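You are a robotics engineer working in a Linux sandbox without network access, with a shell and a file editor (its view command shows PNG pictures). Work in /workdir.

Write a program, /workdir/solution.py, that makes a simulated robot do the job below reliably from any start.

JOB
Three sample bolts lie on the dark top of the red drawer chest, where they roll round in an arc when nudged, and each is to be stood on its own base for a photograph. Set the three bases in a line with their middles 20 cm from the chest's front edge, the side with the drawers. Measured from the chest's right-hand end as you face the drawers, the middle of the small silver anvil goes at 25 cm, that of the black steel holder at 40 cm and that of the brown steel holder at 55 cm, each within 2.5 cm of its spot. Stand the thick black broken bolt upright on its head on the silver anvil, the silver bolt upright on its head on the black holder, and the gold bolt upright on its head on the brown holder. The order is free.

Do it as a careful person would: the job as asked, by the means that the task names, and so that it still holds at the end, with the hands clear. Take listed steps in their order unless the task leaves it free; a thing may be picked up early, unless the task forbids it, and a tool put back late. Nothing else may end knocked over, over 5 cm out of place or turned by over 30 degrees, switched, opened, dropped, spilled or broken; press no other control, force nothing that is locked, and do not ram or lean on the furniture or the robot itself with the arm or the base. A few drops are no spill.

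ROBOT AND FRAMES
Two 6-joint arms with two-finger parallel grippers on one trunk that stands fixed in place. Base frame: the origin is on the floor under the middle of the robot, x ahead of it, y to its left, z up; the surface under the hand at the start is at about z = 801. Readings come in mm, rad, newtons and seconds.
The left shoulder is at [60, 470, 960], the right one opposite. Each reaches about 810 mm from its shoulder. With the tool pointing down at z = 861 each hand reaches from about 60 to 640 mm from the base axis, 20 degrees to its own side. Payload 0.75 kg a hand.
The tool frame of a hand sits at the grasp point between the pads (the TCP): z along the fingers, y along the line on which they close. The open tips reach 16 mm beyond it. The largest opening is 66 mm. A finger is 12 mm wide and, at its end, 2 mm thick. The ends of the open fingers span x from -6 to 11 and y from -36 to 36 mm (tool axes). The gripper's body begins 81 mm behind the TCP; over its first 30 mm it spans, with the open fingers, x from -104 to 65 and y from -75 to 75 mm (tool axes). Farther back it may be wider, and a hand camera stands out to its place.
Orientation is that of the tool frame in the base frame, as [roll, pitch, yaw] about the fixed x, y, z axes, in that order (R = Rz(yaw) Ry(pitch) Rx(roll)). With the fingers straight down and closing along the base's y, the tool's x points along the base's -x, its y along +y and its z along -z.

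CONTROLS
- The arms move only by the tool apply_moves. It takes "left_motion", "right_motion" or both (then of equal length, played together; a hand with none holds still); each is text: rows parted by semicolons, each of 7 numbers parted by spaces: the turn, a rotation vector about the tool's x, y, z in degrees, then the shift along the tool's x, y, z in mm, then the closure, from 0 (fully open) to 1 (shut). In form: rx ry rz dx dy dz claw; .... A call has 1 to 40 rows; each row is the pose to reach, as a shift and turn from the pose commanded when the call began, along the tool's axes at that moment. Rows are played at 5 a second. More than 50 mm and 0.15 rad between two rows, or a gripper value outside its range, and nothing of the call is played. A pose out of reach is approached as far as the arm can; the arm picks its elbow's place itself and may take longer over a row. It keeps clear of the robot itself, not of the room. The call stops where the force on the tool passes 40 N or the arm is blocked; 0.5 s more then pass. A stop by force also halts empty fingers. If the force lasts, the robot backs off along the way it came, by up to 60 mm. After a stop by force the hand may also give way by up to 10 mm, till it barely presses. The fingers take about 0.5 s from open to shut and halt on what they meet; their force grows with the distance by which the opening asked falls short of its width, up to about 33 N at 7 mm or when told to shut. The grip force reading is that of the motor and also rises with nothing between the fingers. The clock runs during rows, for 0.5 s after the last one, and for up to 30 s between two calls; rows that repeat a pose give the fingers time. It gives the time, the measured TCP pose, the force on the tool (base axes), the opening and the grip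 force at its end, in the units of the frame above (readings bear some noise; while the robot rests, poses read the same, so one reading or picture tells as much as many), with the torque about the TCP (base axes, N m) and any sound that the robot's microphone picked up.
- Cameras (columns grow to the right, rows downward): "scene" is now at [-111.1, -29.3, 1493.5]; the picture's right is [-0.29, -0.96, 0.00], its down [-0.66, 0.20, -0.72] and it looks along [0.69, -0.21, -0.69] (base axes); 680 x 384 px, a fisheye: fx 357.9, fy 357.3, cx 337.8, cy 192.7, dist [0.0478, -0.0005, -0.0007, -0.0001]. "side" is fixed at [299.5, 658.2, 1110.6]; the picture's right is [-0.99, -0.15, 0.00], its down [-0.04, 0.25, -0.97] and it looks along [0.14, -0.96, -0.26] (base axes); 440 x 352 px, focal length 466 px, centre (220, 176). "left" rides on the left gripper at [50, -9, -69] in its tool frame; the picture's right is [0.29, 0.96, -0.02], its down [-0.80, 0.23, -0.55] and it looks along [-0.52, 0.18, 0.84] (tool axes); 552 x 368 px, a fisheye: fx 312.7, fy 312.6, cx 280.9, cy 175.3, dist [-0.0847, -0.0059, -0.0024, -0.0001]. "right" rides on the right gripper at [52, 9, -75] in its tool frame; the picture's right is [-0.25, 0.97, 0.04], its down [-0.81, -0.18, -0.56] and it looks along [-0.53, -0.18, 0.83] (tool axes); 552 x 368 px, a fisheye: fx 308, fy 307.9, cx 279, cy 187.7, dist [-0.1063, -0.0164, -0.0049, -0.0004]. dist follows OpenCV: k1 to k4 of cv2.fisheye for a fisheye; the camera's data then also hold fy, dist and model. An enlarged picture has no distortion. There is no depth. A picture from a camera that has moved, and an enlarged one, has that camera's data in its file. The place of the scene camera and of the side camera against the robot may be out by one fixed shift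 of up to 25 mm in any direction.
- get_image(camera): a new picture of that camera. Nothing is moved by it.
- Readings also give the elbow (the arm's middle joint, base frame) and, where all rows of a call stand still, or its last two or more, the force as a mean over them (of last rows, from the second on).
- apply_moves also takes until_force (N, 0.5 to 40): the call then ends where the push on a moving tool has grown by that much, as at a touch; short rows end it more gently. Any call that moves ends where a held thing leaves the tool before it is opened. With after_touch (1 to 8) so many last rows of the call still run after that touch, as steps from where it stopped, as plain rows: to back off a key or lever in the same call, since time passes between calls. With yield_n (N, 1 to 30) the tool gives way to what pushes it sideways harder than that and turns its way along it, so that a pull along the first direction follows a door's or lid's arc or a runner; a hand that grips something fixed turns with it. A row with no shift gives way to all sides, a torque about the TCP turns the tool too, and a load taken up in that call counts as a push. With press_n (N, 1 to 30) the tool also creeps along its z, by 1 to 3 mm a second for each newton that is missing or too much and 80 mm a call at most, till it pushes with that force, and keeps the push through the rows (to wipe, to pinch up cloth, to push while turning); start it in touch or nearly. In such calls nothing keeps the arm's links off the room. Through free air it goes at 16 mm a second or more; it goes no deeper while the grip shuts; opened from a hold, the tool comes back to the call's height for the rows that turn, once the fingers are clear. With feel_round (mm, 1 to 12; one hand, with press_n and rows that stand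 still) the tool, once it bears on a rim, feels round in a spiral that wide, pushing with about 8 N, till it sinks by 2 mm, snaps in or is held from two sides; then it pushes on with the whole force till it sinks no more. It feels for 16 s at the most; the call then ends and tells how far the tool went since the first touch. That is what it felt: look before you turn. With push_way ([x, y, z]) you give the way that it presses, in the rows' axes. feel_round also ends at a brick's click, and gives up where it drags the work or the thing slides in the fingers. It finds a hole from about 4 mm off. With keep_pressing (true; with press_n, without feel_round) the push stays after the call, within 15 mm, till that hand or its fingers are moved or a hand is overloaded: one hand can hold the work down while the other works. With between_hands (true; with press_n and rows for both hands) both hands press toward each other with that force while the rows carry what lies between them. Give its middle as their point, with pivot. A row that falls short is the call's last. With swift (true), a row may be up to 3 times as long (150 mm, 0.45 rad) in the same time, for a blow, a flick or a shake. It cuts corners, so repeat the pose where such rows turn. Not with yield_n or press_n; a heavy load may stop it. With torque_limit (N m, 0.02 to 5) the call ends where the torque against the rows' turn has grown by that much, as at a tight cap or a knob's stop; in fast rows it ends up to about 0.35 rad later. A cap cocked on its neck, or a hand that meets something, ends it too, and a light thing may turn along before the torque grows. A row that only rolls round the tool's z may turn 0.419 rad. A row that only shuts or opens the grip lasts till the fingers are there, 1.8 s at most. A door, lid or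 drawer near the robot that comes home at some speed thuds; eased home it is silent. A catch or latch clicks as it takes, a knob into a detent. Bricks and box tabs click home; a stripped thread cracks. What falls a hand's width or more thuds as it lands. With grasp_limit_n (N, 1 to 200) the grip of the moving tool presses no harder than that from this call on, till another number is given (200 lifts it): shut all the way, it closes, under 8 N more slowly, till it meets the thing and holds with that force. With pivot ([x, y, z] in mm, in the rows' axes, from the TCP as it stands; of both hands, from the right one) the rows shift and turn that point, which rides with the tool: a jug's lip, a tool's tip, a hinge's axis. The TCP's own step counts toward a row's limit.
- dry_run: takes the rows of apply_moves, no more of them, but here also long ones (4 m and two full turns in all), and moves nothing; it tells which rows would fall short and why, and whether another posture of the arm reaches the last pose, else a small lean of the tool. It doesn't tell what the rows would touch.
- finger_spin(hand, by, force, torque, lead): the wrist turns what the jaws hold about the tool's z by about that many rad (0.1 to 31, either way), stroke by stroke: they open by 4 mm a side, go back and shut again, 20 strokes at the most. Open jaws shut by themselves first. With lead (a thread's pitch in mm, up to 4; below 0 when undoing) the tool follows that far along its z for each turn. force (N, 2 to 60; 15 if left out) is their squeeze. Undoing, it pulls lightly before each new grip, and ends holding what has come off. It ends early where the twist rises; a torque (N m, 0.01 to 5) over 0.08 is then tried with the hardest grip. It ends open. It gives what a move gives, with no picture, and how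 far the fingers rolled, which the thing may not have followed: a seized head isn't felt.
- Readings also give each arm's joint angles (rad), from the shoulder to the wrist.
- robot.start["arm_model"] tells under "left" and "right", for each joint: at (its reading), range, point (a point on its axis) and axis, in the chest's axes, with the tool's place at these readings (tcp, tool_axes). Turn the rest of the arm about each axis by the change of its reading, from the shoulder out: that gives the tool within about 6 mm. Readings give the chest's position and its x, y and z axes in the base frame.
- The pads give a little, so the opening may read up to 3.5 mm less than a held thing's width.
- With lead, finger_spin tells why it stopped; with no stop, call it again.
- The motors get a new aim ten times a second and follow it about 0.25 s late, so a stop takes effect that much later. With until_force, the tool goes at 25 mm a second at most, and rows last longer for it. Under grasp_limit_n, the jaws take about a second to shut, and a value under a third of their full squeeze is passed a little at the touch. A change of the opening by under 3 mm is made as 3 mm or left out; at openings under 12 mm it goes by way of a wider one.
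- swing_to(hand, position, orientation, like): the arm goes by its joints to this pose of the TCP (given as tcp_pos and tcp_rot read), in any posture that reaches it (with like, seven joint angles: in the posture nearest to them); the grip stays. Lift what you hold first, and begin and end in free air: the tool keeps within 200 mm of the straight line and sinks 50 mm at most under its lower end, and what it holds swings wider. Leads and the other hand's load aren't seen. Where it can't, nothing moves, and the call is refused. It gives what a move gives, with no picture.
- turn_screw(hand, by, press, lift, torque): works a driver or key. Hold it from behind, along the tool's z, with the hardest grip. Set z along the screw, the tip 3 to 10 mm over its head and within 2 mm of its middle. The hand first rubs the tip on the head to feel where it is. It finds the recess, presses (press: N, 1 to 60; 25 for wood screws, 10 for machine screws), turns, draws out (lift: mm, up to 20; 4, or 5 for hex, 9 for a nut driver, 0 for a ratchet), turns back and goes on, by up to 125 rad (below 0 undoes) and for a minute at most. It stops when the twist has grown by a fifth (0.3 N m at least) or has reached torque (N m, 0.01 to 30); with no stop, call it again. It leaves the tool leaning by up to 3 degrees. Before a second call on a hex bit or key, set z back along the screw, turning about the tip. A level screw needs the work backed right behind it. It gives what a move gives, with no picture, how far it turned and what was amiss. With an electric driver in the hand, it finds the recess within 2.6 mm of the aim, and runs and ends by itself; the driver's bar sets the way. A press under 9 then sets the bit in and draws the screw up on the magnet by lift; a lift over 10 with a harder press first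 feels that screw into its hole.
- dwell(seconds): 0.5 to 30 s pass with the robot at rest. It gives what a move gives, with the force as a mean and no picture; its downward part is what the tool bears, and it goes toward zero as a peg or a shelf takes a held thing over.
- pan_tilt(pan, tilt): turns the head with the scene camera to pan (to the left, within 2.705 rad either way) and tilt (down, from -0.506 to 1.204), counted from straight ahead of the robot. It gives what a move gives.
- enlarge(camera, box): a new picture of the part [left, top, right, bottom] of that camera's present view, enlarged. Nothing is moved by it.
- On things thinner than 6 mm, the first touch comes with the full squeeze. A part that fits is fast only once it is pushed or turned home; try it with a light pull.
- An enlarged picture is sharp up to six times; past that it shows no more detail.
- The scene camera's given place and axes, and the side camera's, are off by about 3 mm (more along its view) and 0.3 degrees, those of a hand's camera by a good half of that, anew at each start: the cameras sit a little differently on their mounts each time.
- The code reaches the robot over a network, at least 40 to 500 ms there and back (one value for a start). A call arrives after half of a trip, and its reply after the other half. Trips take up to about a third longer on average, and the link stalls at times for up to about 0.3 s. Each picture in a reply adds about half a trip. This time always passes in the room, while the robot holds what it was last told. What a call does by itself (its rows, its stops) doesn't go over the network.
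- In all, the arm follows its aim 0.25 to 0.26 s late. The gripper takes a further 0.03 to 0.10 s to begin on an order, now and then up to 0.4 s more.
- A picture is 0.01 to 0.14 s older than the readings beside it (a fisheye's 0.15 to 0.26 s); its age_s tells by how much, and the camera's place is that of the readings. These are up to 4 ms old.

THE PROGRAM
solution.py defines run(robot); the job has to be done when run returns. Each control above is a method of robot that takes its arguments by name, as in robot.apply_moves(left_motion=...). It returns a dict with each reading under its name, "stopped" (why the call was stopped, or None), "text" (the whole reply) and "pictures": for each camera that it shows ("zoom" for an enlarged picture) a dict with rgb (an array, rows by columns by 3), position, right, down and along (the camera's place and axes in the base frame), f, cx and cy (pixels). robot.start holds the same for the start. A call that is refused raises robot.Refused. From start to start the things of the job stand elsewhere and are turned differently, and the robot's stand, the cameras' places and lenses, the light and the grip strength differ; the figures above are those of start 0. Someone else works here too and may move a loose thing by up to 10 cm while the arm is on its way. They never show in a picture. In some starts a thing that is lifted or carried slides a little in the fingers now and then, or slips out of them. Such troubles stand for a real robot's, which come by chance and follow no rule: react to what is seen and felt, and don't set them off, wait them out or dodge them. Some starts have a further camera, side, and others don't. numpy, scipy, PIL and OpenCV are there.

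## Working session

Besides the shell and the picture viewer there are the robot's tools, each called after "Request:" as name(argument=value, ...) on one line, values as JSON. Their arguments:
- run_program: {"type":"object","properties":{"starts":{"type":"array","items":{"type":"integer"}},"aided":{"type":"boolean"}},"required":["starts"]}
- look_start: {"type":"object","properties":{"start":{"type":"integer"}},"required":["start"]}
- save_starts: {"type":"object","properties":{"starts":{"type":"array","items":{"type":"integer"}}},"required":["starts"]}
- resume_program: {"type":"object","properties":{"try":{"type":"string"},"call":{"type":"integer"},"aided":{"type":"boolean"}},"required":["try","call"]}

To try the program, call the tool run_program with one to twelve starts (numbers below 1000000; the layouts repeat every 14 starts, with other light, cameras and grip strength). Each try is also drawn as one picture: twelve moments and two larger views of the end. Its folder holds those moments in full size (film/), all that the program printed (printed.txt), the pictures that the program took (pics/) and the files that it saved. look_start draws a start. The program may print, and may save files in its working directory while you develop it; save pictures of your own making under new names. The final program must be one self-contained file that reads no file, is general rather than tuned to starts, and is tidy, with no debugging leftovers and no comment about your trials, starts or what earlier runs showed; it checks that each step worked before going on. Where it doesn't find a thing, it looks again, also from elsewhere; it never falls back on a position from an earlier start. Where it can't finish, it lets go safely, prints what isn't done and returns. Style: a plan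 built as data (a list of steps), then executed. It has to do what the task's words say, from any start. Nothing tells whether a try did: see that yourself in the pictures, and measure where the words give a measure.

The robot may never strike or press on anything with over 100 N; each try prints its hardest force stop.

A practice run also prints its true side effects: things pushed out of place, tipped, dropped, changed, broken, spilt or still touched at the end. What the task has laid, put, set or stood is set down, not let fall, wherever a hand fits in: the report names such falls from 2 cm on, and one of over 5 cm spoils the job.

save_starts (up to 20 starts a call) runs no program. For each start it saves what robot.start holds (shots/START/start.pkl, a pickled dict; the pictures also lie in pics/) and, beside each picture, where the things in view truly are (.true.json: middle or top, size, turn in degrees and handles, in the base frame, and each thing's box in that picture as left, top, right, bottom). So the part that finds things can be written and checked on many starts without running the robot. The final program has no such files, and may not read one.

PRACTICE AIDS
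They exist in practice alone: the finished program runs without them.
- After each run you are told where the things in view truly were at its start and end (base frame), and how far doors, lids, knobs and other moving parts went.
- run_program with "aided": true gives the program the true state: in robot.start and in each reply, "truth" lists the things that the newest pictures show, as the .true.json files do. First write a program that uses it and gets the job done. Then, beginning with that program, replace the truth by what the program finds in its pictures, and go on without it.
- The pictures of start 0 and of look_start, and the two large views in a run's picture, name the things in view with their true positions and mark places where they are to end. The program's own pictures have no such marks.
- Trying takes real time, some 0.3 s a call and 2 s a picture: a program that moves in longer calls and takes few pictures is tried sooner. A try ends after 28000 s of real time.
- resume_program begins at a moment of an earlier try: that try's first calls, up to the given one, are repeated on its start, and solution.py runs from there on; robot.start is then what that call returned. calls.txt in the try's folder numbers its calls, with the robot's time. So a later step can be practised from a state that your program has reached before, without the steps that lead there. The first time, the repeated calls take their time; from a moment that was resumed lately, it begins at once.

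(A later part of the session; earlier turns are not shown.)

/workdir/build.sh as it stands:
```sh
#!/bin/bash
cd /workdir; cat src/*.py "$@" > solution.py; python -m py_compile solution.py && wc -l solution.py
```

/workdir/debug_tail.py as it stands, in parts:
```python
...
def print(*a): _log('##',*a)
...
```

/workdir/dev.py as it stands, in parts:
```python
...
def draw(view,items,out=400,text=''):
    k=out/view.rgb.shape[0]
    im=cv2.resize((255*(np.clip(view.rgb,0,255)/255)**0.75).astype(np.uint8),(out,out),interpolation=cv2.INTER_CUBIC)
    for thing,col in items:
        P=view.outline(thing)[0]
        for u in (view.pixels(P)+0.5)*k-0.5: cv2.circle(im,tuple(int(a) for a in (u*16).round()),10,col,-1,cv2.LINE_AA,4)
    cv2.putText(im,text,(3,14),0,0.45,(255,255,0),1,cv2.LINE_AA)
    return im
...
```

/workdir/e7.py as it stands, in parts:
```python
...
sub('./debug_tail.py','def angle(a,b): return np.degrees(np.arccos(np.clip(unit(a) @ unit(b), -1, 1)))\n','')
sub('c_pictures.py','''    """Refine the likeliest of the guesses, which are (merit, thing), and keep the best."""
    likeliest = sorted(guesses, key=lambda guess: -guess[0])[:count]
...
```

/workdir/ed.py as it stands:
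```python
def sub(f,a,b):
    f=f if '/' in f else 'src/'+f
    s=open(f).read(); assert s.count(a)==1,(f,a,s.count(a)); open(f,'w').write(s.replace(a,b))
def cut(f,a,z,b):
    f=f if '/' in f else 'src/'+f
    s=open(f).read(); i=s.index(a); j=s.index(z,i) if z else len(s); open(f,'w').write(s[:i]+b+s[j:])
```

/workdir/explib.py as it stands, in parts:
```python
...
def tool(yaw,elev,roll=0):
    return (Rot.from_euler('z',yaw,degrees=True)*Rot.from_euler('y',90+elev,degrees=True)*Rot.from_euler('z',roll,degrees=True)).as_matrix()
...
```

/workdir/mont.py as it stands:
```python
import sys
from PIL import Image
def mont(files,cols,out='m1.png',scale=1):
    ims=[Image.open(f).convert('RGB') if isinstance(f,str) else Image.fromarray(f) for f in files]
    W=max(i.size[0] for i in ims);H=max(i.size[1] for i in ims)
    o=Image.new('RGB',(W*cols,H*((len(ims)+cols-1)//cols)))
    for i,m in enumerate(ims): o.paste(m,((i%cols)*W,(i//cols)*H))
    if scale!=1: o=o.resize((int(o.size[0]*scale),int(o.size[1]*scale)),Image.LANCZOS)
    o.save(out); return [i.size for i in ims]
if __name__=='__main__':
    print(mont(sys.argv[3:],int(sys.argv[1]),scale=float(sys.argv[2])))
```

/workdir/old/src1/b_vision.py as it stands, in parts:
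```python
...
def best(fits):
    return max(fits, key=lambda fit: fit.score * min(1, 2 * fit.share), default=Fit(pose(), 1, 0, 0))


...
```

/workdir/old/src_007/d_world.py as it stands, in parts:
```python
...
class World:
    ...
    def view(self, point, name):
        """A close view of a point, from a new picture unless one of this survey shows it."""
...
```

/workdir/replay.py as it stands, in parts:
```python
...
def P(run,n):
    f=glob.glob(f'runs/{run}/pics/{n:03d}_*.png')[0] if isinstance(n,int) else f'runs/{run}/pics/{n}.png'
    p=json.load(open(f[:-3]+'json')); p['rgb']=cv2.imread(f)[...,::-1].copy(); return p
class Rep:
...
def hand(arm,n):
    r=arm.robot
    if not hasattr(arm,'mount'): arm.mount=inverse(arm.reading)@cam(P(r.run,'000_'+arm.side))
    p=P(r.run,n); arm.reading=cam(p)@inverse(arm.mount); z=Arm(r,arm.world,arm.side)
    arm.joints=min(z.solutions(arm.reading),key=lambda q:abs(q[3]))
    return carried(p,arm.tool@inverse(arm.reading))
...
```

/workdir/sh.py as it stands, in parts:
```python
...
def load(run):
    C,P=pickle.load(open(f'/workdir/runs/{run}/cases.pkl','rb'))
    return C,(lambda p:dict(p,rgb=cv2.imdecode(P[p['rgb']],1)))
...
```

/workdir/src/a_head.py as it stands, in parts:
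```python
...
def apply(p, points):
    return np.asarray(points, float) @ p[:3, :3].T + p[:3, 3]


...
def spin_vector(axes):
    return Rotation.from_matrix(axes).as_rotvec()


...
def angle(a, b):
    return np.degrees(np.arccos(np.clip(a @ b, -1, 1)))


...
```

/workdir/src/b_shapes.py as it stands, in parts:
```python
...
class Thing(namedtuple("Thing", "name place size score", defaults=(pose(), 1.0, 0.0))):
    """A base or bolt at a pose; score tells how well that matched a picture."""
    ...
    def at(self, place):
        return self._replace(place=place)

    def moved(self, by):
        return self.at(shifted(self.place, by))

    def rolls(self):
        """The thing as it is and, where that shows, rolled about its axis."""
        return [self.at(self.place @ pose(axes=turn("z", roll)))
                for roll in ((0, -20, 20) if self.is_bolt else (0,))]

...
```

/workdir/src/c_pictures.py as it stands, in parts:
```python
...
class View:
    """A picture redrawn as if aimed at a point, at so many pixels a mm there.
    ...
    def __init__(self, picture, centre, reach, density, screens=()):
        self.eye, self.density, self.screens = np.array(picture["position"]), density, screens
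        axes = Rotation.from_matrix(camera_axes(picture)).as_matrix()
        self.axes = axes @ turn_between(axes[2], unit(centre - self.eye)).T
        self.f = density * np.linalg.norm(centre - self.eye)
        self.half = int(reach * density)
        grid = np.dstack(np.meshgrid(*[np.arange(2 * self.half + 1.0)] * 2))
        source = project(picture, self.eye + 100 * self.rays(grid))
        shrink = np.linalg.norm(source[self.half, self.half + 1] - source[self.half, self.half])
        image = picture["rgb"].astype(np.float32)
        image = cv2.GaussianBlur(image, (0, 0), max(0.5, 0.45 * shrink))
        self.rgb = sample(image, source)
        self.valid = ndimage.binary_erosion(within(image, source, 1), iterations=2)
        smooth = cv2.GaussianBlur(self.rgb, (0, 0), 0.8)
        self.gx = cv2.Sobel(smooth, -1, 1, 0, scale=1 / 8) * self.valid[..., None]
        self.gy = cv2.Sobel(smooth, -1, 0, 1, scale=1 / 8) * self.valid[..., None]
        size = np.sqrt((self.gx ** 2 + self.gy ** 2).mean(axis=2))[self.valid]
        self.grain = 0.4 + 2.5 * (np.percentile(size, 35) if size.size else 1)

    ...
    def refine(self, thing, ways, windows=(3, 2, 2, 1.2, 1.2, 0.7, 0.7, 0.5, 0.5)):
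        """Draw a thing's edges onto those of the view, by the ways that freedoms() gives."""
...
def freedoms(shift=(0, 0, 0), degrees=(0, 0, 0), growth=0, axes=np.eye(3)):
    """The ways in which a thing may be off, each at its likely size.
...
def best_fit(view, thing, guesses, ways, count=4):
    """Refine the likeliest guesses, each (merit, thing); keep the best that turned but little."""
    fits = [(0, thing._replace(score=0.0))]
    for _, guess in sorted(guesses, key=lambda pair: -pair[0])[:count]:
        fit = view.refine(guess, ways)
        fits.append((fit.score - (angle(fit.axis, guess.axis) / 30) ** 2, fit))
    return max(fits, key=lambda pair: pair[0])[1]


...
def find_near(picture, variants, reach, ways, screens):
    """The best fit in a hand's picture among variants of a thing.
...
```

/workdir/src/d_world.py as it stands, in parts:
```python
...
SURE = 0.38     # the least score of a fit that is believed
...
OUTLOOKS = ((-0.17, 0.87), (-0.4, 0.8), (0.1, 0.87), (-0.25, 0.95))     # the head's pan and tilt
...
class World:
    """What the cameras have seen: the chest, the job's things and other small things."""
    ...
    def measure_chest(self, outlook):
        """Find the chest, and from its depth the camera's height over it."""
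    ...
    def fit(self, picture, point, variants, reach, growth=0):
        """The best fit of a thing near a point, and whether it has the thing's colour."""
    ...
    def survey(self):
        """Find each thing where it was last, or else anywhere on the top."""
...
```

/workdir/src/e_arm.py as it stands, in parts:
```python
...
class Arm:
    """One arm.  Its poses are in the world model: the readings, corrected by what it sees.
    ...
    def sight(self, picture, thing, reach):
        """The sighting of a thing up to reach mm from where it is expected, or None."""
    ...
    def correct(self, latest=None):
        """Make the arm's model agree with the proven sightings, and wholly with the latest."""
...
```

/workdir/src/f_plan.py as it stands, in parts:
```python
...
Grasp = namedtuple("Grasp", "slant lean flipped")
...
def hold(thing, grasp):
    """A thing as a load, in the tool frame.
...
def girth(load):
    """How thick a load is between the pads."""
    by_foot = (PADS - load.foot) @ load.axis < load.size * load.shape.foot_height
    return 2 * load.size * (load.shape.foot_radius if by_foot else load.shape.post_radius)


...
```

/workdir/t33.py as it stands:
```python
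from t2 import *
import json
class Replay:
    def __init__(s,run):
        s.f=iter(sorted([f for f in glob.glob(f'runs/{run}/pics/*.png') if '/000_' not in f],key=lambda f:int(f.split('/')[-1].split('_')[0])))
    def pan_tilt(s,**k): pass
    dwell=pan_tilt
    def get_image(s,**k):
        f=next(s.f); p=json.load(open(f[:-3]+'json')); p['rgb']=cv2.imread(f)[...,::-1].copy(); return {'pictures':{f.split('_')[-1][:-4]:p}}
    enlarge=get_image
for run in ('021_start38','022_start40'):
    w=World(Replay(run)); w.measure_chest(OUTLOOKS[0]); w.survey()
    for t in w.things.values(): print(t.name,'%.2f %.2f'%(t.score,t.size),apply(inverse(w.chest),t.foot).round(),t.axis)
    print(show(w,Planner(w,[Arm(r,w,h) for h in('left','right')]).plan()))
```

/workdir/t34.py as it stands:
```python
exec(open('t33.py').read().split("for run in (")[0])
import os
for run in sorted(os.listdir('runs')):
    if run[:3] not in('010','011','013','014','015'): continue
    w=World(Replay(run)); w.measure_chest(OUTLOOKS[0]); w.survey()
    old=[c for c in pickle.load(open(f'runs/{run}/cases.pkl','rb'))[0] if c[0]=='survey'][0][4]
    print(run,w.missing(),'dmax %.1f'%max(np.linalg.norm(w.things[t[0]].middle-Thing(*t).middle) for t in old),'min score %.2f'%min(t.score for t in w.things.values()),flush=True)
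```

```bash
cd /workdir && cat sh.py | head -30; cat > t40.py <<'E'
from replay import *
np.set_printoptions(precision=1,suppress=True,linewidth=200)
run='029_start215'
for n in (220,225,229,243,247,250,253): print(n,np.array(P(run,n)['position']))
r=Rep(run); w=World(r); w.measure_chest(OUTLOOKS[0]); w.survey()
print({n:(t.foot.round(1).tolist(),round(t.score,2),round(t.size,3)) for n,t in w.things.items()})
arm=Arm(r,w,'right')
def go(t,ns,reaches):
    arm.width=girth(hold(t,Grasp(20,0,False)))+28; arm.load=None
    for n,reach in zip(ns,reaches):
        s=arm.sight(hand(arm,n),t,reach)
        if s: d=apply(arm.tool,s.seen.middle)-t.middle; arm.correct(s); print(n,t.name,'%.2f'%s.seen.score,'d',d,'offs',np.degrees(arm.offsets),'shift',arm.shift,'tool',arm.tool[:3,3])
        else: print(n,'not seen')
    return s
s=go(w.things['black holder'],(22,27,30,34),(48,20,12,10)); arm.proven.append(s); arm.correct()
go(w.things['silver bolt'],(220,225,229),(48,20,20)); arm.correct()
go(w.things['silver bolt'],(243,247,250,253),(48,20,12,10))
E
timeout 500 python t40.py
```

```text
# sh.py run ids... : draw logged fits
from dev import *
def load(run):
    C,P=pickle.load(open(f'/workdir/runs/{run}/cases.pkl','rb'))
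    return C,(lambda p:dict(p,rgb=cv2.imdecode(P[p['rgb']],1)))
def raw(p,items,screens=(),text=''):
    im=(255*(p['rgb']/255.)**0.75).astype(np.uint8)
    for t,col in items:
        P=View(p,t.middle,80,1.0,screens).outline(t)[0]
        for u in project(p,P): cv2.circle(im,tuple(int(a) for a in (u*16).round()),10,col,-1,cv2.LINE_AA,4)
    cv2.putText(im,text,(3,14),0,0.5,(255,255,0),1,cv2.LINE_AA); return im
if __name__=='__main__':
    ims=[]
    for a in sys.argv[1:]:
        if 'start' in a: C,pic=load(a); continue
        c=C[int(a)]
        if c[0]=='near': ims.append(raw(pic(c[1]),[(Thing(*c[2][0]),(255,60,60)),(Thing(*c[6]),(0,255,0))],c[5],'%s %.2f'%(a,c[6][3])))
        if c[0]=='pic': ims.append(raw(pic(c[1]),[],text=a))
        if c[0]=='scene': t=Thing(*c[2]); ims.append(draw(View(pic(c[1]),t.middle,85,2.0),[(t,(0,255,0))],368,'%s %s %.2f'%(a,t.name,t.score)))
    mont(ims,min(3,len(ims)))
220 [ 396.5 -249.7 1016.3]
225 [ 399.2 -253.   930.5]
229 [ 393.9 -252.6  932.4]
243 [ 404.2 -249.7 1017.7]
247 [ 405.1 -247.1  967.4]
250 [ 402.1 -248.8  939.2]
253 [ 402.2 -249.3  916.8]
{'brown holder': ([626.9, 140.8, 800.0], np.float64(0.74), np.float64(0.959)), 'black holder': ([496.3, -87.2, 800.0], np.float64(0.74), np.float64(0.961)), 'anvil': ([598.1, -510.0, 800.0], np.float64(0.62), np.float64(1.076)), 'broken bolt': ([409.3, -455.2, 819.3], np.float64(0.63), np.float64(1.0)), 'silver bolt': ([389.0, -274.9, 816.0], np.float64(0.61), np.float64(1.0)), 'gold bolt': ([408.7, 144.1, 816.0], np.float64(0.58), np.float64(1.0))}
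22 black holder 0.61 d [-2.7  9.5  5.3] offs [-0.2  0.   0.3 -1.1 -0.7 -0.3] shift [-2.4 -6.3 -4.7] tool [ 457.8 -129.6  919.4]
27 black holder 0.71 d [-0.3 -0.4  0.6] offs [-0.2  0.1  0.3 -1.2 -1.1 -0.4] shift [-3.3 -6.8 -5.7] tool [ 476.5 -103.7  883.4]
30 black holder 0.76 d [-0.7 -0.4  0.2] offs [-0.2  0.1  0.3 -1.1 -1.2 -0.4] shift [-2.6 -6.5 -5.7] tool [487.6 -93.7 858.7]
34 black holder 0.73 d [ 0.1 -0.2 -0.2] offs [-0.2  0.1  0.3 -1.2 -1.3 -0.5] shift [-3.1 -6.6 -5.7] tool [494.4 -87.2 840.9]
220 silver bolt 0.44 d [ -4.4  -2.1 -39. ] offs [-0.2  0.1 -0.2 -1.3 -1.   0.5] shift [-4.5 -3.6 31.4] tool [ 422.9 -272.   955.9]
225 silver bolt 0.40 d [-5.1 -1.5  8.2] offs [ 0.2 -0.2 -0.1 -0.9 -0.9 -1.3] shift [-2.3 -6.6 20.6] tool [ 423.9 -273.7  861.2]
229 silver bolt 0.40 d [ 2.2 -0.6 -1.7] offs [ 0.1 -0.2 -0.1 -0.9 -0.8 -1.1] shift [-3.  -5.1 22.6] tool [ 415.7 -276.2  865. ]
243 silver bolt 0.49 d [-4.6  2.4 -3.9] offs [ 0.1  0.2  0.2 -1.8 -1.4  0.3] shift [-0.6 -7.6 -0.7] tool [ 426.  -275.7  920.1]
247 silver bolt 0.55 d [-0.8 -0.2  0.2] offs [ 0.1  0.2  0.1 -1.7 -1.3  0. ] shift [ 0.8 -8.2 -1.8] tool [ 426.  -272.   869.1]
250 silver bolt 0.49 d [-0.7 -0.3  0.2] offs [ 0.2  0.1  0.1 -1.5 -1.2 -0.2] shift [ 1.7 -8.7 -2.4] tool [ 423.8 -274.2  841. ]
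253 silver bolt 0.65 d [-0.6 -0.5 -0.1] offs [ 0.2  0.1  0.1 -1.5 -1.2 -0.2] shift [ 2.6 -8.5 -2.8] tool [ 424.1 -275.2  818.8]
```

```bash
cd /workdir && cat dev.py | head -30; cat > t41.py <<'E'
from replay import *
import dev,sys
np.set_printoptions(precision=1,suppress=True,linewidth=200)
run='029_start215'
r=Rep(run); w=World(r); w.measure_chest(OUTLOOKS[0]); w.survey()
arm=Arm(r,w,'right')
t=w.things['black holder']; arm.width=61
for n,reach in zip((22,27,30,34),(48,20,12,10)):
    s=arm.sight(hand(arm,n),t,reach); arm.correct(s)
arm.proven.append(s); arm.correct()
t=w.things['silver bolt']; arm.width=48
G=find_near.__globals__; old=G['best_fit']; oldn=G['find_near']; cases=[]
def bf(view,thing,guesses,ways,count=4):
    for k,(m,g) in enumerate(sorted(guesses,key=lambda p:-p[0])[:count+4]):
        f=view.refine(g,ways); print('  ',k,'%.2f'%m,g.middle-thing.middle,'->',f.middle-thing.middle,'%.2f'%f.score,np.degrees(spin_vector(thing.place[:3,:3].T@f.place[:3,:3])))
    return old(view,thing,guesses,ways,count)
def fn(*a): cases.append((a[0],[tuple(v) for v in a[1]],*a[2:])); return oldn(*a)
G['best_fit']=bf; G['find_near']=fn
ims=[]
for n,reach in ((220,48),(225,20)):
    p=hand(arm,n); s=arm.sight(p,t,reach); f=s.seen.at(arm.tool@s.seen.place); print(n,f.score,f.middle-t.middle)
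    ims.append(draw(View(p,f.middle,60,4.0),[(f,(0,255,0))],480,str(n))); arm.correct(s)
pickle.dump(cases,open('c215.pkl','wb'))
mont(ims,2)
E
timeout 500 python t41.py
```

```text
import glob,pickle,sys,time
exec(compile(''.join(open(f).read() for f in sorted(glob.glob('/workdir/src/*.py'))),'src','exec'))
from mont import mont
from explib import named
np.set_printoptions(precision=2,suppress=True,linewidth=200)
NM={'anvil':'anvil','black':'black holder','brown':'brown holder','broken':'broken bolt','silver':'silver bolt','gold':'gold bolt'}
def draw(view,items,out=400,text=''):
    k=out/view.rgb.shape[0]
    im=cv2.resize((255*(np.clip(view.rgb,0,255)/255)**0.75).astype(np.uint8),(out,out),interpolation=cv2.INTER_CUBIC)
    for thing,col in items:
        P=view.outline(thing)[0]
        for u in (view.pixels(P)+0.5)*k-0.5: cv2.circle(im,tuple(int(a) for a in (u*16).round()),10,col,-1,cv2.LINE_AA,4)
    cv2.putText(im,text,(3,14),0,0.45,(255,255,0),1,cv2.LINE_AA)
    return im
class FakeCam:
    def __init__(s,n):
        s.L=pickle.load(open(f'/workdir/runs/00{3 if n in(0,1,3) else 4}_start{n}/log.pkl','rb')); s.start=s.L[0][2]; s.T=named(s.L[4][2]['truth'])
    def pan_tilt(s,**k): pass
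    def dwell(s,**k): pass
    def get_image(s,camera): return s.L[4][2]
    def enlarge(s,camera,box):
        if box[2]-box[0]>300: return s.L[5][2]
        c=np.reshape(box,(2,2)).mean(0)
        return min((e for e in s.L[8:15] if e[0]=='enlarge'),key=lambda e:np.abs(np.reshape(e[1]['box'],(2,2)).mean(0)-c).max())[2]
   0 inf [0. 0. 0.] -> [-3.7  1.9 -6.7] 0.47 [-1.6 -1.   1.2]
   1 0.52 [ -5.4  -0.1 -18.9] -> [ -4.2  -1.  -29.1] 0.47 [-1.1  1.   0.1]
   2 0.52 [-4.5  1.8 -9.8] -> [-3.7  1.9 -7. ] 0.47 [-1.6 -0.9  1.2]
   3 0.51 [-4.1  2.2 -0.7] -> [-3.7  1.9 -6.7] 0.47 [-1.6 -1.   1.2]
   4 0.50 [-4.8  0.3 -9.8] -> [ -3.2   0.3 -10.5] 0.38 [-4.7 -0.6 20.7]
   5 0.50 [ -5.4  -0.1 -18.9] -> [ -4.3  -1.3 -23.8] 0.41 [-3.   2.  20.5]
   6 0.50 [ -5.4  -0.1 -18.9] -> [ -4.3  -1.5 -32.7] 0.48 [ -1.2   1.1 -15.5]
   7 0.49 [-4.1  2.2 -0.7] -> [ -3.    0.1 -11.2] 0.39 [-5.4 -1.3 20.8]
   8 0.48 [-4.8  0.3 -9.8] -> [ -4.3  -1.2 -30.5] 0.48 [ -1.3   0.7 -14.7]
   9 0.48 [-4.1  2.2 -0.7] -> [-3.7  1.8 -7.8] 0.45 [ -1.5  -1.3 -18.5]
   10 0.44 [-3.8  2.6  8.4] -> [-3.7  1.9 -6.5] 0.47 [-1.6 -0.9  1.3]
   11 0.44 [-3.8  2.6  8.4] -> [ -3.    0.1 -11.2] 0.40 [-5.5 -1.2 20.5]
   12 0.41 [-4.8  6.9 -1.1] -> [-4.5  5.8 -7.1] 0.37 [ 2.9  0.7 16.3]
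   13 0.40 [-3.8  2.6  8.4] -> [-3.7  1.8 -7.8] 0.45 [ -1.5  -1.3 -18.4]
220 0.43542879169934046 [ -4.4  -2.1 -39. ]
   0 inf [0. 0. 0.] -> [-5.  -1.5  8. ] 0.41 [4.8 3.1 4.1]
   1 0.40 [-6.3 -1.1  8.2] -> [-6.6 -1.4  8.8] 0.37 [  1.6  -0.4 -18.6]
   2 0.39 [-6.3 -1.1  8.2] -> [-6.3 -1.  13.4] 0.33 [ 0.8  0.  -1.3]
   3 0.38 [-7.   2.7 -1.5] -> [-7.2  2.6 -2.3] 0.33 [ 1.2  0.1 -1.2]
   4 0.38 [-5.6  3.   7.8] -> [-6.2  3.   7.7] 0.32 [ 1.5 -0.4 -0. ]
   5 0.38 [-6.3 -1.1  8.2] -> [-6.4 -1.4  8.3] 0.37 [ 0.9 -1.5 20.8]
   6 0.38 [-8.1 -3.2 -1. ] -> [-6.8 -1.7  7. ] 0.37 [  2.   -0.3 -18.7]
   7 0.37 [-5.6  3.   7.8] -> [-5.6  3.2 14.3] 0.31 [ 1.3 -0.5 22. ]
   8 0.37 [-8.1 -3.2 -1. ] -> [-6.4 -3.2 -0.8] 0.30 [-2.2 -2.7 27.2]
   9 0.36 [-5.6  3.   7.8] -> [-6.1  3.   6.7] 0.26 [  1.   -1.3 -17. ]
225 0.4026154223939349 [-5.1 -1.5  8.2]
```

View /workdir/m1.png

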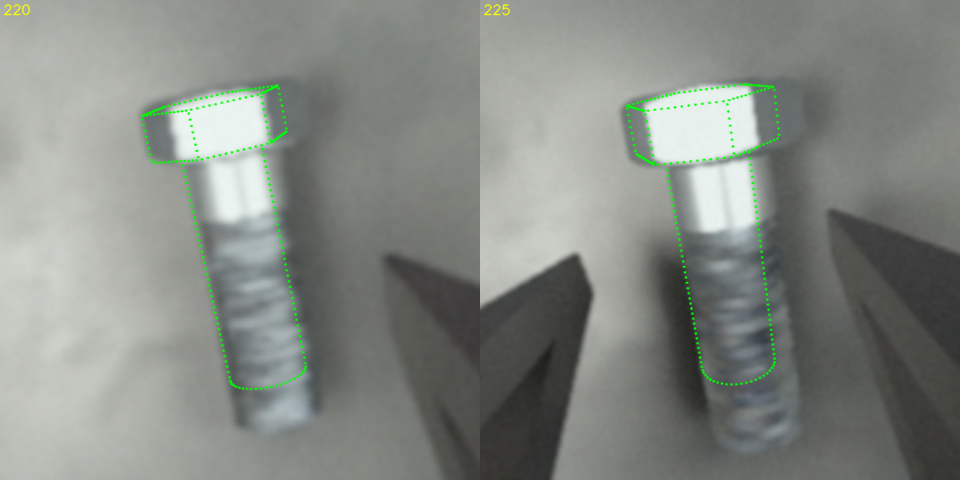

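```bash
cd /workdir && ls -d runs/*/cases.pkl | sed 's/runs\///; s/\/cases.pkl//' | tr '\n' ' '; echo; cat t38.py | head -40; python - <<'E'
from sh import *
rows={}
for f in sorted(glob.glob('runs/0[12]*/cases.pkl')):
    run=f.split('/')[1]; C,pic=load(run)
    for c in C:
        if c[0]=='near' and len(c[2])<=3 and c[6][3]>0.38:
            t,f_=Thing(*c[2][0]),Thing(*c[6]); rows.setdefault((c[3],t.name),[]).append((*(f_.middle-t.middle),f_.score))
for k,v in sorted(rows.items()):
    v=np.array(v)
    if k[0] in (48,30,20,10): print(k,len(v),'dz',np.percentile(v[:,2],[0,5,50,95,100]).round(),'score',np.percentile(v[:,3],[0,5,50]).round(2))
E
```

```text
005_start0 006_start0 006_start1 007_start0 008_start0 008_start1 008_start2 008_start3 009_start2 009_start3 009_start4 009_start5 010_start10 010_start11 010_start4 010_start7 011_start20 011_start22 011_start23 011_start26 011_start27 011_start31 013_start108 013_start109 013_start113 013_start22 013_start32 013_start33 014_start34 014_start35 015_start36 015_start37 020_start38 020_start40 021_start38 022_start40 023_start38 026_start203 027_start203 
from sh import *
import dev,collections
K=pickle.load(open('firsts.pkl','rb'))
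def trial(sel,n,crop):
    R=collections.Counter(); bad=[]
    for j,(run,i,p,c) in enumerate(K):
        true=Thing(*c[6])
        if c[3] not in sel or true.score<0.48: continue
        for k in range(n*(6 if run=='203' else 1)):
            g=np.random.default_rng(j*100+k); cut=int(g.uniform(0,crop))*(run!='203')
            q=dict(p,rgb=p['rgb'][cut:],cy=p['cy']-cut)
            t=true.at(shifted(turned_about(true.middle,spin(np.radians(g.normal(0,1.5,3))))@true.place,g.normal(0,1,3)*[1,1,.6]*c[3]/4))
            f=dev.find_near(q,t.rolls(),c[3],c[4],c[5]); e=np.linalg.norm(f.middle-true.middle); a=np.degrees(np.linalg.norm(f.axis-t.axis))
            res='none' if f.score<SURE or np.linalg.norm(f.middle-t.middle)>1.3*c[3] else 'ok' if e<5 else 'near' if e<10 else 'WRONG'
            R[res]+=1
            if res in('WRONG','none'): bad.append('%s %s#%d %s %.2f e%.0f a%.0f cut%d'%(res,run[-6:],i,t.name[:5],f.score,e,a,cut))
    print(dict(R)); print('; '.join(bad[:24]),flush=True)
if __name__=='__main__':
    t0=time.time(); trial((30,50),4,30); print(time.time()-t0)
(10, 'anvil') 27 dz [-1. -1. -0.  1.  1.] score [0.52 0.54 0.63]
(10, 'black holder') 38 dz [-3. -1.  0.  1.  2.] score [0.62 0.66 0.75]
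(10, 'broken bolt') 31 dz [-1. -1. -0.  1.  3.] score [0.57 0.6  0.75]
(10, 'brown holder') 124 dz [-2. -1.  0.  1.  2.] score [0.58 0.72 0.78]
(10, 'gold bolt') 43 dz [-1. -1.  0.  1.  1.] score [0.58 0.6  0.68]
(10, 'silver bolt') 34 dz [-2. -1.  0.  2.  3.] score [0.5  0.53 0.64]
(20, 'anvil') 26 dz [-3. -0.  1.  2.  2.] score [0.52 0.54 0.64]
(20, 'black holder') 36 dz [-5. -1.  0.  2.  2.] score [0.64 0.65 0.74]
(20, 'broken bolt') 30 dz [-2. -1.  0.  1.  1.] score [0.51 0.61 0.71]
(20, 'brown holder') 132 dz [-7. -5.  1.  2.  3.] score [0.55 0.69 0.74]
(20, 'gold bolt') 37 dz [-2. -1.  0.  2.  3.] score [0.47 0.55 0.69]
(20, 'silver bolt') 34 dz [-7. -5.  0. 10. 28.] score [0.44 0.5  0.57]
(30, 'anvil') 25 dz [-0.  1.  2.  5.  6.] score [0.49 0.62 0.71]
(30, 'black holder') 27 dz [-2.  1. 10. 18. 18.] score [0.54 0.56 0.64]
(30, 'brown holder') 26 dz [-0.  0.  3.  7.  7.] score [0.52 0.55 0.64]
(48, 'anvil') 29 dz [-8. -5. -2.  4.  5.] score [0.43 0.5  0.58]
(48, 'black holder') 37 dz [-13. -11.  -1.  10.  24.] score [0.48 0.57 0.7 ]
(48, 'broken bolt') 33 dz [-9. -7. -3.  0.  1.] score [0.49 0.55 0.67]
(48, 'brown holder') 140 dz [-12.  -7.  -1.   5.  11.] score [0.4  0.56 0.61]
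(48, 'gold bolt') 39 dz [-8. -8. -3.  4. 10.] score [0.43 0.47 0.63]
(48, 'silver bolt') 35 dz [-46. -24.  -4.  13.  35.] score [0.45 0.45 0.55]
```

```bash
cd /workdir && cat > t42.py <<'E'
# collect approach sightings with a reference pose
from sh import *
K=[]
for f in sorted(glob.glob('runs/0*/cases.pkl')):
    run=f.split('/')[1]
    if run[:3]<'008' or run[:3] in ('021',): continue
    C,pic=load(run); seq=[]; n=Counter()
    for i,c in enumerate(C+[('near',0,[0]*9)]):
        if c[0]!='near': continue
        if len(c[2])>3 or c[3]>=45:
            if len(seq)>=4 and seq[-1][1][3]<=10 and seq[-1][1][6][3]>0.5 and seq[0][1][3]>=45:
                ds=[Thing(*c_[6]).middle-Thing(*c_[2][0]).middle for _,c_ in seq]; name=seq[0][1][6][0]; n[name]+=1
                for k in (0,1):
                    i_,c_=seq[k]; more=sum(ds[k+1:k+3]); fit=Thing(*c_[6])
                    if n[name]<=2: K.append((run,i_,pic(c_[1]),tuple(fit.moved(more) if abs(more[2])>7 else fit),(48,20)[k],c_[5],tuple(Thing(*c_[2][0]))))
                    if abs(more[2])>7: print(run,i_,name,k,'%.2f'%fit.score,ds[k],more)
            seq=[]
        if len(c[2])<=3: seq.append((i,c))
c=pickle.load(open('c215.pkl','rb'))
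t=Thing(*c[0][1][0]); K.append(('215',0,c[0][0],tuple(t.moved([-3.7,1.9,-6])),48,c[0][4],tuple(t)))
t=Thing(*c[1][1][0]); K.append(('215',1,c[1][0],tuple(t.moved([-2,3,31])),20,c[1][4],tuple(t)))
pickle.dump(K,open('looks.pkl','wb')); print(Counter((k[3][0],k[4]) for k in K))
E
timeout 500 python t42.py
cat > t43.py <<'E'
# dump the candidates of perturbed sightings
from sh import *
import dev
K=pickle.load(open('looks.pkl','rb')); part=int(sys.argv[1]); out=[]
class Got(Exception): pass
def bf(view,thing,guesses,ways,count=4):
    raise Got([(tuple(g),tuple(view.refine(g,ways))) for m,g in sorted(guesses,key=lambda p:-p[0])[:count]])
dev.best_fit=bf
def expected(j,k):
    run,i,p,true,reach,scr,exp=K[j]; true,exp=Thing(*true),Thing(*exp); g=np.random.default_rng(j*100+k)
    if k==0: return exp
    return exp.moved(true.middle-exp.middle+np.clip(g.normal(0,1,3),-2.3,2.3)*[1,1,.75]*reach/4.5)
for j,(run,i,p,true,reach,scr,exp) in enumerate(K):
    if (j//2)%2!=part: continue
    n=(5 if true[0]=='silver bolt' else 2 if reach==48 else 0)*(3 if run=='215' else 1)
    for k in range(n):
        t=expected(j,k); tilt=min(4,reach/8)
        try: dev.find_near(p,t.rolls(),reach,freedoms([reach/3]*3,[tilt,tilt,5*t.is_bolt],axes=t.place[:3,:3]),scr)
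        except Got as e: out.append((j,k,run,reach,true,tuple(t),np.array(p['position']),e.args[0]))
pickle.dump(out,open(f'cand{part}.pkl','wb')); print(len(out))
E
export OMP_NUM_THREADS=1 OPENBLAS_NUM_THREADS=1; time (python t43.py 0 & python t43.py 1; wait)
```

```text
010_start7 318 silver bolt 0 0.45 [ -3.07  16.49 -20.27] [ 0.64  2.44 17.47]
014_start35 392 silver bolt 1 0.52 [ 0.37 -1.57 -5.66] [0.48 1.91 8.9 ]
015_start37 336 silver bolt 1 0.54 [-1.36 -1.02 -7.23] [-1.6   0.25  7.63]
Counter({('gold bolt', 48): 42, ('gold bolt', 20): 42, ('brown holder', 48): 39, ('brown holder', 20): 39, ('silver bolt', 48): 39, ('silver bolt', 20): 39, ('black holder', 48): 37, ('black holder', 20): 37, ('broken bolt', 48): 37, ('broken bolt', 20): 37, ('anvil', 48): 32, ('anvil', 20): 32})
338
446
real	1m51.195s
user	3m15.314s
sys	0m2.481s
```

```bash
cd /workdir && cat > t44.py <<'E'
from sh import *
D=sum((pickle.load(open(f'cand{p}.pkl','rb')) for p in (0,1)),[])
R=[]
for j,k,run,reach,true,t,eye,cs in D:
    true,t=Thing(*true),Thing(*t); rows=[]
    for g,f in cs:
        g,f=Thing(*g),Thing(*f)
        rows.append((f.score,angle(f.axis,g.axis),f.middle[2]-t.middle[2],np.linalg.norm(t.middle-eye)/np.linalg.norm(f.middle-eye),np.linalg.norm(f.middle-g.middle),np.linalg.norm(f.middle-true.middle),f.middle[2]-true.middle[2]))
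    R.append((run,j,k,reach,true.name,np.array(rows)))
def ev(name,rule,show=False):
    c=Counter(); bad=[]
    for run,j,k,reach,nm,a in R:
        b=a[rule(*a[:,:5].T).argmax()]; key=('S' if nm=='silver bolt' else 'o')+str(reach)
        res='none' if b[0]<0.33 else 'wrong' if b[5]>14 else 'ok'
        if res!='ok': c[key+res]+=1; bad.append('%s/%d/%d %s %.2f dz%.0f best%.0f'%(run[-7:],j,k,nm[:4],b[0],b[6],a[:,5].min()))
    print('%-22s'%name,sum(c.values()),dict(sorted(c.items())))
    if show: print('   ','; '.join(bad[:30]))
if __name__=='__main__':
    print(len(R))
    ev('now',lambda s,a,z,r,m:s-(a/30)**2,True)
    for w in (150,100,70): ev('z/%d'%w,lambda s,a,z,r,m:s-(a/30)**2-(z/w)**2)
    for p in (0.5,1,1.5,2): ev('size^%.1f'%p,lambda s,a,z,r,m:s*r**p-(a/30)**2,p==1)
    for w in (150,100): ev('size+z/%d'%w,lambda s,a,z,r,m:s*r-(a/30)**2-(z/w)**2)
E
python t44.py
```

```text
784
now                    22 {'S20wrong': 1, 'S48wrong': 21}
    _start3/64/4 silv 0.51 dz-36 best2; _start2/50/1 silv 0.51 dz-36 best12; start10/110/0 silv 0.46 dz-28 best16; start31/230/1 silv 0.50 dz-33 best7; start31/230/3 silv 0.48 dz-33 best7; start35/342/1 silv 0.43 dz-23 best1; start40/406/3 silv 0.54 dz-22 best5; start40/406/4 silv 0.54 dz-22 best5; 215/450/0 silv 0.48 dz-27 best1; 215/450/2 silv 0.49 dz-32 best1; 215/450/3 silv 0.49 dz-32 best1; 215/450/4 silv 0.49 dz-26 best1; 215/450/5 silv 0.48 dz-27 best1; 215/450/6 silv 0.49 dz-27 best1; 215/450/7 silv 0.48 dz-31 best1; 215/450/8 silv 0.46 dz-27 best1; 215/450/9 silv 0.50 dz-32 best1; 215/450/10 silv 0.49 dz-32 best1; 215/450/11 silv 0.46 dz-25 best1; 215/450/12 silv 0.49 dz-27 best1; 215/450/13 silv 0.47 dz-26 best1; 215/451/0 silv 0.41 dz-23 best19
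z/150                  4 {'S20wrong': 1, 'S48wrong': 3}
z/100                  4 {'S20wrong': 1, 'S48wrong': 3}
z/70                   5 {'S20wrong': 1, 'S48wrong': 3, 'o48wrong': 1}
size^0.5               4 {'S20wrong': 1, 'S48wrong': 3}
size^1.0               3 {'S20wrong': 1, 'S48wrong': 1, 'o48wrong': 1}
    start10/110/0 silv 0.45 dz-16 best16; tart203/438/1 blac 0.49 dz16 best0; 215/451/0 silv 0.41 dz-23 best19
size^1.5               3 {'S20wrong': 1, 'S48wrong': 1, 'o48wrong': 1}
size^2.0               3 {'S20wrong': 1, 'S48wrong': 1, 'o48wrong': 1}
size+z/150             3 {'S20wrong': 1, 'S48wrong': 1, 'o48wrong': 1}
size+z/100             2 {'S20wrong': 1, 'S48wrong': 1}
```

```bash
cd /workdir && python - <<'E'
from ed import *
sub('c_pictures.py','''        self.f = density * np.linalg.norm(centre - self.eye)
        self.half = int(reach * density)
''','''        self.range = np.linalg.norm(centre - self.eye)
        self.f, self.half = density * self.range, int(reach * density)
''')
sub('c_pictures.py','''    """Refine the likeliest guesses, each (merit, thing); keep the best that turned but little."""
''','''    """Refine the likeliest guesses, each (merit, thing), and keep the best.

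    A change of tilt or height counts against a fit.  So does a small outline, which finds
    edges all too easily among a thread's lines.
    """
''')
sub('c_pictures.py','''        fits.append((fit.score - (angle(fit.axis, guess.axis) / 30) ** 2, fit))
''','''        scale = view.range / np.linalg.norm(fit.middle - view.eye)
        tilt, height = angle(fit.axis, guess.axis), fit.middle[2] - thing.middle[2]
        fits.append((scale * fit.score - (tilt / 30) ** 2 - (height / 100) ** 2, fit))
''')
E
cat > t45.py <<'E'
# old against new ranking on all logged hand fits
from sh import *
import dev
new=dev.best_fit; ref=View.refine; memo={}
def refine(s,t,ways,*a):
    k=(s.density,s.range,t.place.tobytes())
    if k not in memo: memo[k]=ref(s,t,ways,*a)
    return memo[k]
View.refine=refine
def old(view,thing,guesses,ways,count=4):
    fits=[(0,thing._replace(score=0.0))]
    for _,g in sorted(guesses,key=lambda p:-p[0])[:count]:
        f=view.refine(g,ways); fits.append((f.score-(angle(f.axis,g.axis)/30)**2,f))
    return max(fits,key=lambda p:p[0])[1]
class Got(Exception): pass
def both(*a): raise Got(old(*a),new(*a))
n=Counter()
for f in [f for f in sorted(glob.glob('runs/0[12]*/cases.pkl')) if '021_' not in f][int(sys.argv[1])::2]:
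    run=f.split('/')[1]; C,pic=load(run)
    for i,c in enumerate(C):
        if c[0]!='near': continue
        memo.clear(); dev.best_fit=both; a=(pic(c[1]),[Thing(*v) for v in c[2]],c[3],c[4],c[5]); kind='held' if len(c[2])>3 else 'sight'
        try: dev.find_near(*a)
        except Got as e: o,w=e.args
        n[kind]+=1
        if np.linalg.norm(o.middle-w.middle)>1.5:
            dev.best_fit=old; o=dev.find_near(*a); dev.best_fit=new; w=dev.find_near(*a); t=a[1][0]
            if np.linalg.norm(o.middle-w.middle)>1.5 and max(o.score,w.score)>SURE:
                print(run,i,kind,c[3],t.name[:5],'old %.2f'%o.score,(o.middle-t.middle).round(),'new %.2f'%w.score,(w.middle-t.middle).round(),flush=True)
print(n)
E
export OMP_NUM_THREADS=1 OPENBLAS_NUM_THREADS=1; time (python t45.py 0 > t45a.out & python t45.py 1 > t45b.out; wait); cat t45a.out t45b.out | tr -s ' ' | head -50
```

```text
010_start10 283 sight 14 brown old 0.72 [-1. 1. -2.] new 0.67 [-6. 6. -2.]
010_start10 365 sight 20 silve old 0.54 [ 0. -1. -4.] new 0.53 [ 0. -1. 1.]
010_start4 393 sight 12 silve old 0.56 [-1. -1. -2.] new 0.56 [-0. -1. 0.]
011_start27 165 sight 48 gold old 0.60 [ 4. 6. -12.] new 0.62 [ 4. 5. -7.]
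013_start108 43 sight 48 brown old 0.74 [ 5. -2. -4.] new 0.71 [ 3. -1. 1.]
015_start36 41 sight 48 black old 0.74 [ -6. -14. -7.] new 0.74 [ -8. -16. -3.]
015_start36 281 sight 20 gold old 0.69 [ 0. -2. -2.] new 0.71 [ 1. -3. 2.]
015_start36 485 sight 20 silve old 0.61 [-1. -2. -2.] new 0.58 [-1. -1. 1.]
015_start36 502 held 13 silve old 0.52 [-2. -1. -2.] new 0.54 [-0. -1. -0.]
015_start36 539 sight 48 silve old 0.55 [ 9. 3. -7.] new 0.55 [ 2. 2. -2.]
015_start36 761 sight 12 broke old 0.61 [-3. -2. 4.] new 0.60 [-4. -4. 6.]
015_start36 769 sight 12 broke old 0.59 [ 1. 3. -2.] new 0.60 [-0. -0. 1.]
020_start38 284 sight 12 gold old 0.59 [-0. 0. -2.] new 0.62 [0. 0. 0.]
022_start40 53 sight 48 brown old 0.40 [ 15. -0. -11.] new 0.40 [11. -1. -5.]
022_start40 243 sight 48 brown old 0.68 [ 14. 17. -12.] new 0.64 [11. 14. -6.]
022_start40 299 sight 48 brown old 0.60 [ 2. 0. -4.] new 0.59 [0. 3. 2.]
022_start40 1063 sight 48 brown old 0.61 [ 2. -1. -3.] new 0.60 [-1. 2. 3.]
022_start40 1280 sight 48 brown old 0.58 [ 1. -1. -2.] new 0.57 [-1. 1. 4.]
022_start40 1338 sight 20 brown old 0.70 [ 2. -1. -7.] new 0.68 [ 1. 0. -2.]
022_start40 1392 sight 48 brown old 0.58 [-0. -1. -2.] new 0.58 [-2. -0. 4.]
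022_start40 1756 sight 20 brown old 0.71 [ 1. -2. -6.] new 0.69 [ 0. -1. -2.]
022_start40 1807 sight 48 brown old 0.58 [ 0. -1. -3.] new 0.58 [-2. 1. 4.]
022_start40 1860 sight 48 brown old 0.58 [ 2. -0. -2.] new 0.58 [0. 1. 4.]
022_start40 1974 sight 20 brown old 0.71 [ 2. -2. -5.] new 0.69 [ 1. -1. -1.]
022_start40 2212 sight 20 brown old 0.71 [ 3. -1. -5.] new 0.70 [ 2. 0. -1.]
022_start40 2319 sight 48 brown old 0.58 [ 1. -1. -2.] new 0.59 [-1. 1. 4.]
022_start40 2374 sight 48 brown old 0.57 [ 0. -2. -2.] new 0.57 [-2. -0. 4.]
022_start40 2480 sight 20 brown old 0.68 [ 2. -2. -5.] new 0.67 [ 1. -1. -1.]
022_start40 2485 sight 20 brown old 0.69 [-0. 1. 0.] new 0.69 [-1. 2. 4.]
022_start40 2545 sight 20 brown old 0.65 [ 1. -2. -5.] new 0.65 [-0. -1. -1.]
022_start40 2550 sight 20 brown old 0.69 [-0. 0. -0.] new 0.68 [-1. 1. 4.]
022_start40 2605 sight 20 brown old 0.69 [ 1. -2. -5.] new 0.68 [ 0. -1. -0.]
022_start40 2679 sight 12 brown old 0.76 [ 1. -1. -3.] new 0.74 [ 1. -0. -0.]
022_start40 3287 sight 48 brown old 0.62 [-0. -3. -1.] new 0.62 [-1. 1. 4.]
022_start40 3504 sight 48 brown old 0.63 [ 2. -2. -0.] new 0.63 [1. 2. 4.]
022_start40 3940 sight 48 brown old 0.62 [ 1. -3. -1.] new 0.61 [-0. 1. 3.]
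022_start40 4383 sight 48 brown old 0.62 [-1. -2. -4.] new 0.62 [-1. 2. 1.]
022_start40 4721 sight 48 brown old 0.63 [ 1. -3. -0.] new 0.63 [0. 1. 5.]
022_start40 5091 sight 48 brown old 0.65 [-1. -2. -1.] new 0.64 [-1. 2. 4.]
026_start203 544 held 13 gold old 0.68 [ 2. -1. 1.] new 0.68 [-1. 0. -1.]
Counter({'sight': 969, 'held': 502})
010_start11 284 sight 12 silve old 0.55 [-1. -1. -2.] new 0.55 [-1. -1. 1.]
011_start22 315 sight 14 black old 0.56 [ 5. 7. -2.] new 0.43 [-6. -8. 0.]
011_start26 259 sight 12 silve old 0.56 [-1. -1. -1.] new 0.53 [-0. -1. 0.]
011_start31 167 sight 48 brown old 0.71 [1. 4. 2.] new 0.70 [-1. 2. 6.]
014_start35 392 sight 20 silve old 0.52 [ 0. -2. -6.] new 0.53 [ 1. -1. -1.]
015_start37 102 sight 48 brown old 0.70 [-19. 3. 0.] new 0.69 [-21. 2. 4.]
015_start37 228 sight 20 gold old 0.55 [ 2. -5. -2.] new 0.57 [ 2. -4. 0.]
015_start37 336 sight 20 silve old 0.54 [-1. -1. -7.] new 0.53 [-0. 1. 0.]
015_start37 496 held 13 silve old 0.59 [1. 1. 1.] new 0.56 [3. 0. 6.]
real	3m26.507s
user	5m23.827s
sys	0m1.688s
```

```bash
cd /workdir && python - <<'E'
from ed import *
sub('c_pictures.py','''    A change of tilt or height counts against a fit.  So does a small outline, which finds
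    edges all too easily among a thread's lines.
''','''    A change of tilt or height counts against a fit.  So does a small outline of a lying bolt,
    which finds edges all too easily among the thread's lines.
''')
sub('c_pictures.py','''        scale = view.range / np.linalg.norm(fit.middle - view.eye)
        tilt, height = angle(fit.axis, guess.axis), fit.middle[2] - thing.middle[2]
        fits.append((scale * fit.score - (tilt / 30) ** 2 - (height / 100) ** 2, fit))
''','''        score, tilt, rise = fit.score, angle(fit.axis, guess.axis), (fit.middle - thing.middle)[2]
        if fit.is_bolt and not fit.upright:
            score *= view.range / np.linalg.norm(fit.middle - view.eye)
        fits.append((score - (tilt / 30) ** 2 - (rise / 100) ** 2, fit))
'''.replace('rise','lift'))
E
export OMP_NUM_THREADS=1 OPENBLAS_NUM_THREADS=1; (python t45.py 0 > t45a.out & python t45.py 1 > t45b.out; wait); cat t45a.out t45b.out | tr -s ' ' | head -50
python - <<'E'
import t44
from t44 import *
A=list(R); t44.R=[r for r in A if 'bolt' in r[4]]; ev('bolts',lambda s,a,z,r,m:s*r-(a/30)**2-(z/100)**2,True)
t44.R=[r for r in A if 'bolt' not in r[4]]; ev('bases',lambda s,a,z,r,m:s-(a/30)**2-(z/100)**2,True)
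E
python t40.py | tail -7 | cut -c1-60
```

```text
010_start10 365 sight 20 silve old 0.54 [ 0. -1. -4.] new 0.53 [ 0. -1. 1.]
010_start4 393 sight 12 silve old 0.56 [-1. -1. -2.] new 0.56 [-0. -1. 0.]
011_start27 165 sight 48 gold old 0.60 [ 4. 6. -12.] new 0.62 [ 4. 5. -7.]
015_start36 281 sight 20 gold old 0.69 [ 0. -2. -2.] new 0.71 [ 1. -3. 2.]
015_start36 485 sight 20 silve old 0.61 [-1. -2. -2.] new 0.58 [-1. -1. 1.]
015_start36 502 held 13 silve old 0.52 [-2. -1. -2.] new 0.54 [-0. -1. -0.]
015_start36 761 sight 12 broke old 0.61 [-3. -2. 4.] new 0.60 [-4. -4. 6.]
015_start36 769 sight 12 broke old 0.59 [ 1. 3. -2.] new 0.60 [-0. -0. 1.]
020_start38 284 sight 12 gold old 0.59 [-0. 0. -2.] new 0.62 [0. 0. 0.]
022_start40 1751 sight 48 brown old 0.59 [0. 1. 5.] new 0.57 [ 2. -0. -1.]
Counter({'sight': 969, 'held': 502})
010_start11 284 sight 12 silve old 0.55 [-1. -1. -2.] new 0.55 [-1. -1. 1.]
011_start26 259 sight 12 silve old 0.56 [-1. -1. -1.] new 0.53 [-0. -1. 0.]
014_start35 392 sight 20 silve old 0.52 [ 0. -2. -6.] new 0.53 [ 1. -1. -1.]
015_start37 228 sight 20 gold old 0.55 [ 2. -5. -2.] new 0.57 [ 2. -4. 0.]
015_start37 336 sight 20 silve old 0.54 [-1. -1. -7.] new 0.53 [-0. 1. 0.]
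015_start37 496 held 13 silve old 0.59 [1. 1. 1.] new 0.56 [3. 0. 6.]
Counter({'sight': 591, 'held': 347})
bolts                  2 {'S20wrong': 1, 'S48wrong': 1}
    start10/110/0 silv 0.46 dz-27 best16; 215/451/0 silv 0.41 dz-23 best19
bases                  0 {}
    
220 silver bolt 0.46 d [-3.7  1.9 -7.6] offs [ 0.1  0.4  0.1
225 silver bolt 0.58 d [ 0.8 -0.1  1.9] offs [ 0.2  0.1  0.1
229 silver bolt 0.59 d [0.1 0.4 2.9] offs [ 0.2  0.1  0.1 -1
243 silver bolt 0.49 d [-4.6  2.4 -3.9] offs [ 0.1  0.2  0.2
247 silver bolt 0.55 d [-0.8 -0.2  0.2] offs [ 0.1  0.2  0.1
250 silver bolt 0.49 d [-0.7 -0.3  0.2] offs [ 0.2  0.1  0.1
253 silver bolt 0.65 d [-0.6 -0.5 -0.1] offs [ 0.2  0.1  0.1
```

```bash
cd /workdir && export OMP_NUM_THREADS=1 OPENBLAS_NUM_THREADS=1; (timeout 550 python t34.py > t34.out 2>&1 & timeout 550 python t38.py > t38.out 2>&1; wait); wc -l t34.out; grep -v '\[\] dmax 0\.' t34.out | head; cat t38.out | cut -c1-600
```

```text
20 t34.out
{'ok': 311, 'WRONG': 1}
WRONG tart22#405 black 0.47 e16 a2 cut25
58.06612753868103
```

```bash
cd /workdir && ./build.sh && awk 'length>100' solution.py | wc -l; grep -niE "debug|trial|start [0-9]|pickle|open\(" solution.py; grep -n -A16 "^def best_fit" solution.py; cp solution.py old/solution_030.py; rm -rf old/src_030; cp -r src old/src_030
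```

```text
1586 solution.py
0
460:def best_fit(view, thing, guesses, ways, count=4):
461-    """Refine the likeliest guesses, each (merit, thing), and keep the best.
462-
463-    A change of tilt or height counts against a fit.  So does a small outline of a lying bolt,
464-    which finds edges all too easily among the thread's lines.
465-    """
466-    fits = [(0, thing._replace(score=0.0))]
467-    for _, guess in sorted(guesses, key=lambda pair: -pair[0])[:count]:
468-        fit = view.refine(guess, ways)
469-        score, tilt, lift = fit.score, angle(fit.axis, guess.axis), (fit.middle - thing.middle)[2]
470-        if fit.is_bolt and not fit.upright:
471-            score *= view.range / np.linalg.norm(fit.middle - view.eye)
472-        fits.append((score - (tilt / 30) ** 2 - (lift / 100) ** 2, fit))
473-    return max(fits, key=lambda pair: pair[0])[1]
474-
475-
476-def find_resting(view, variants, reach, growth=0):
```

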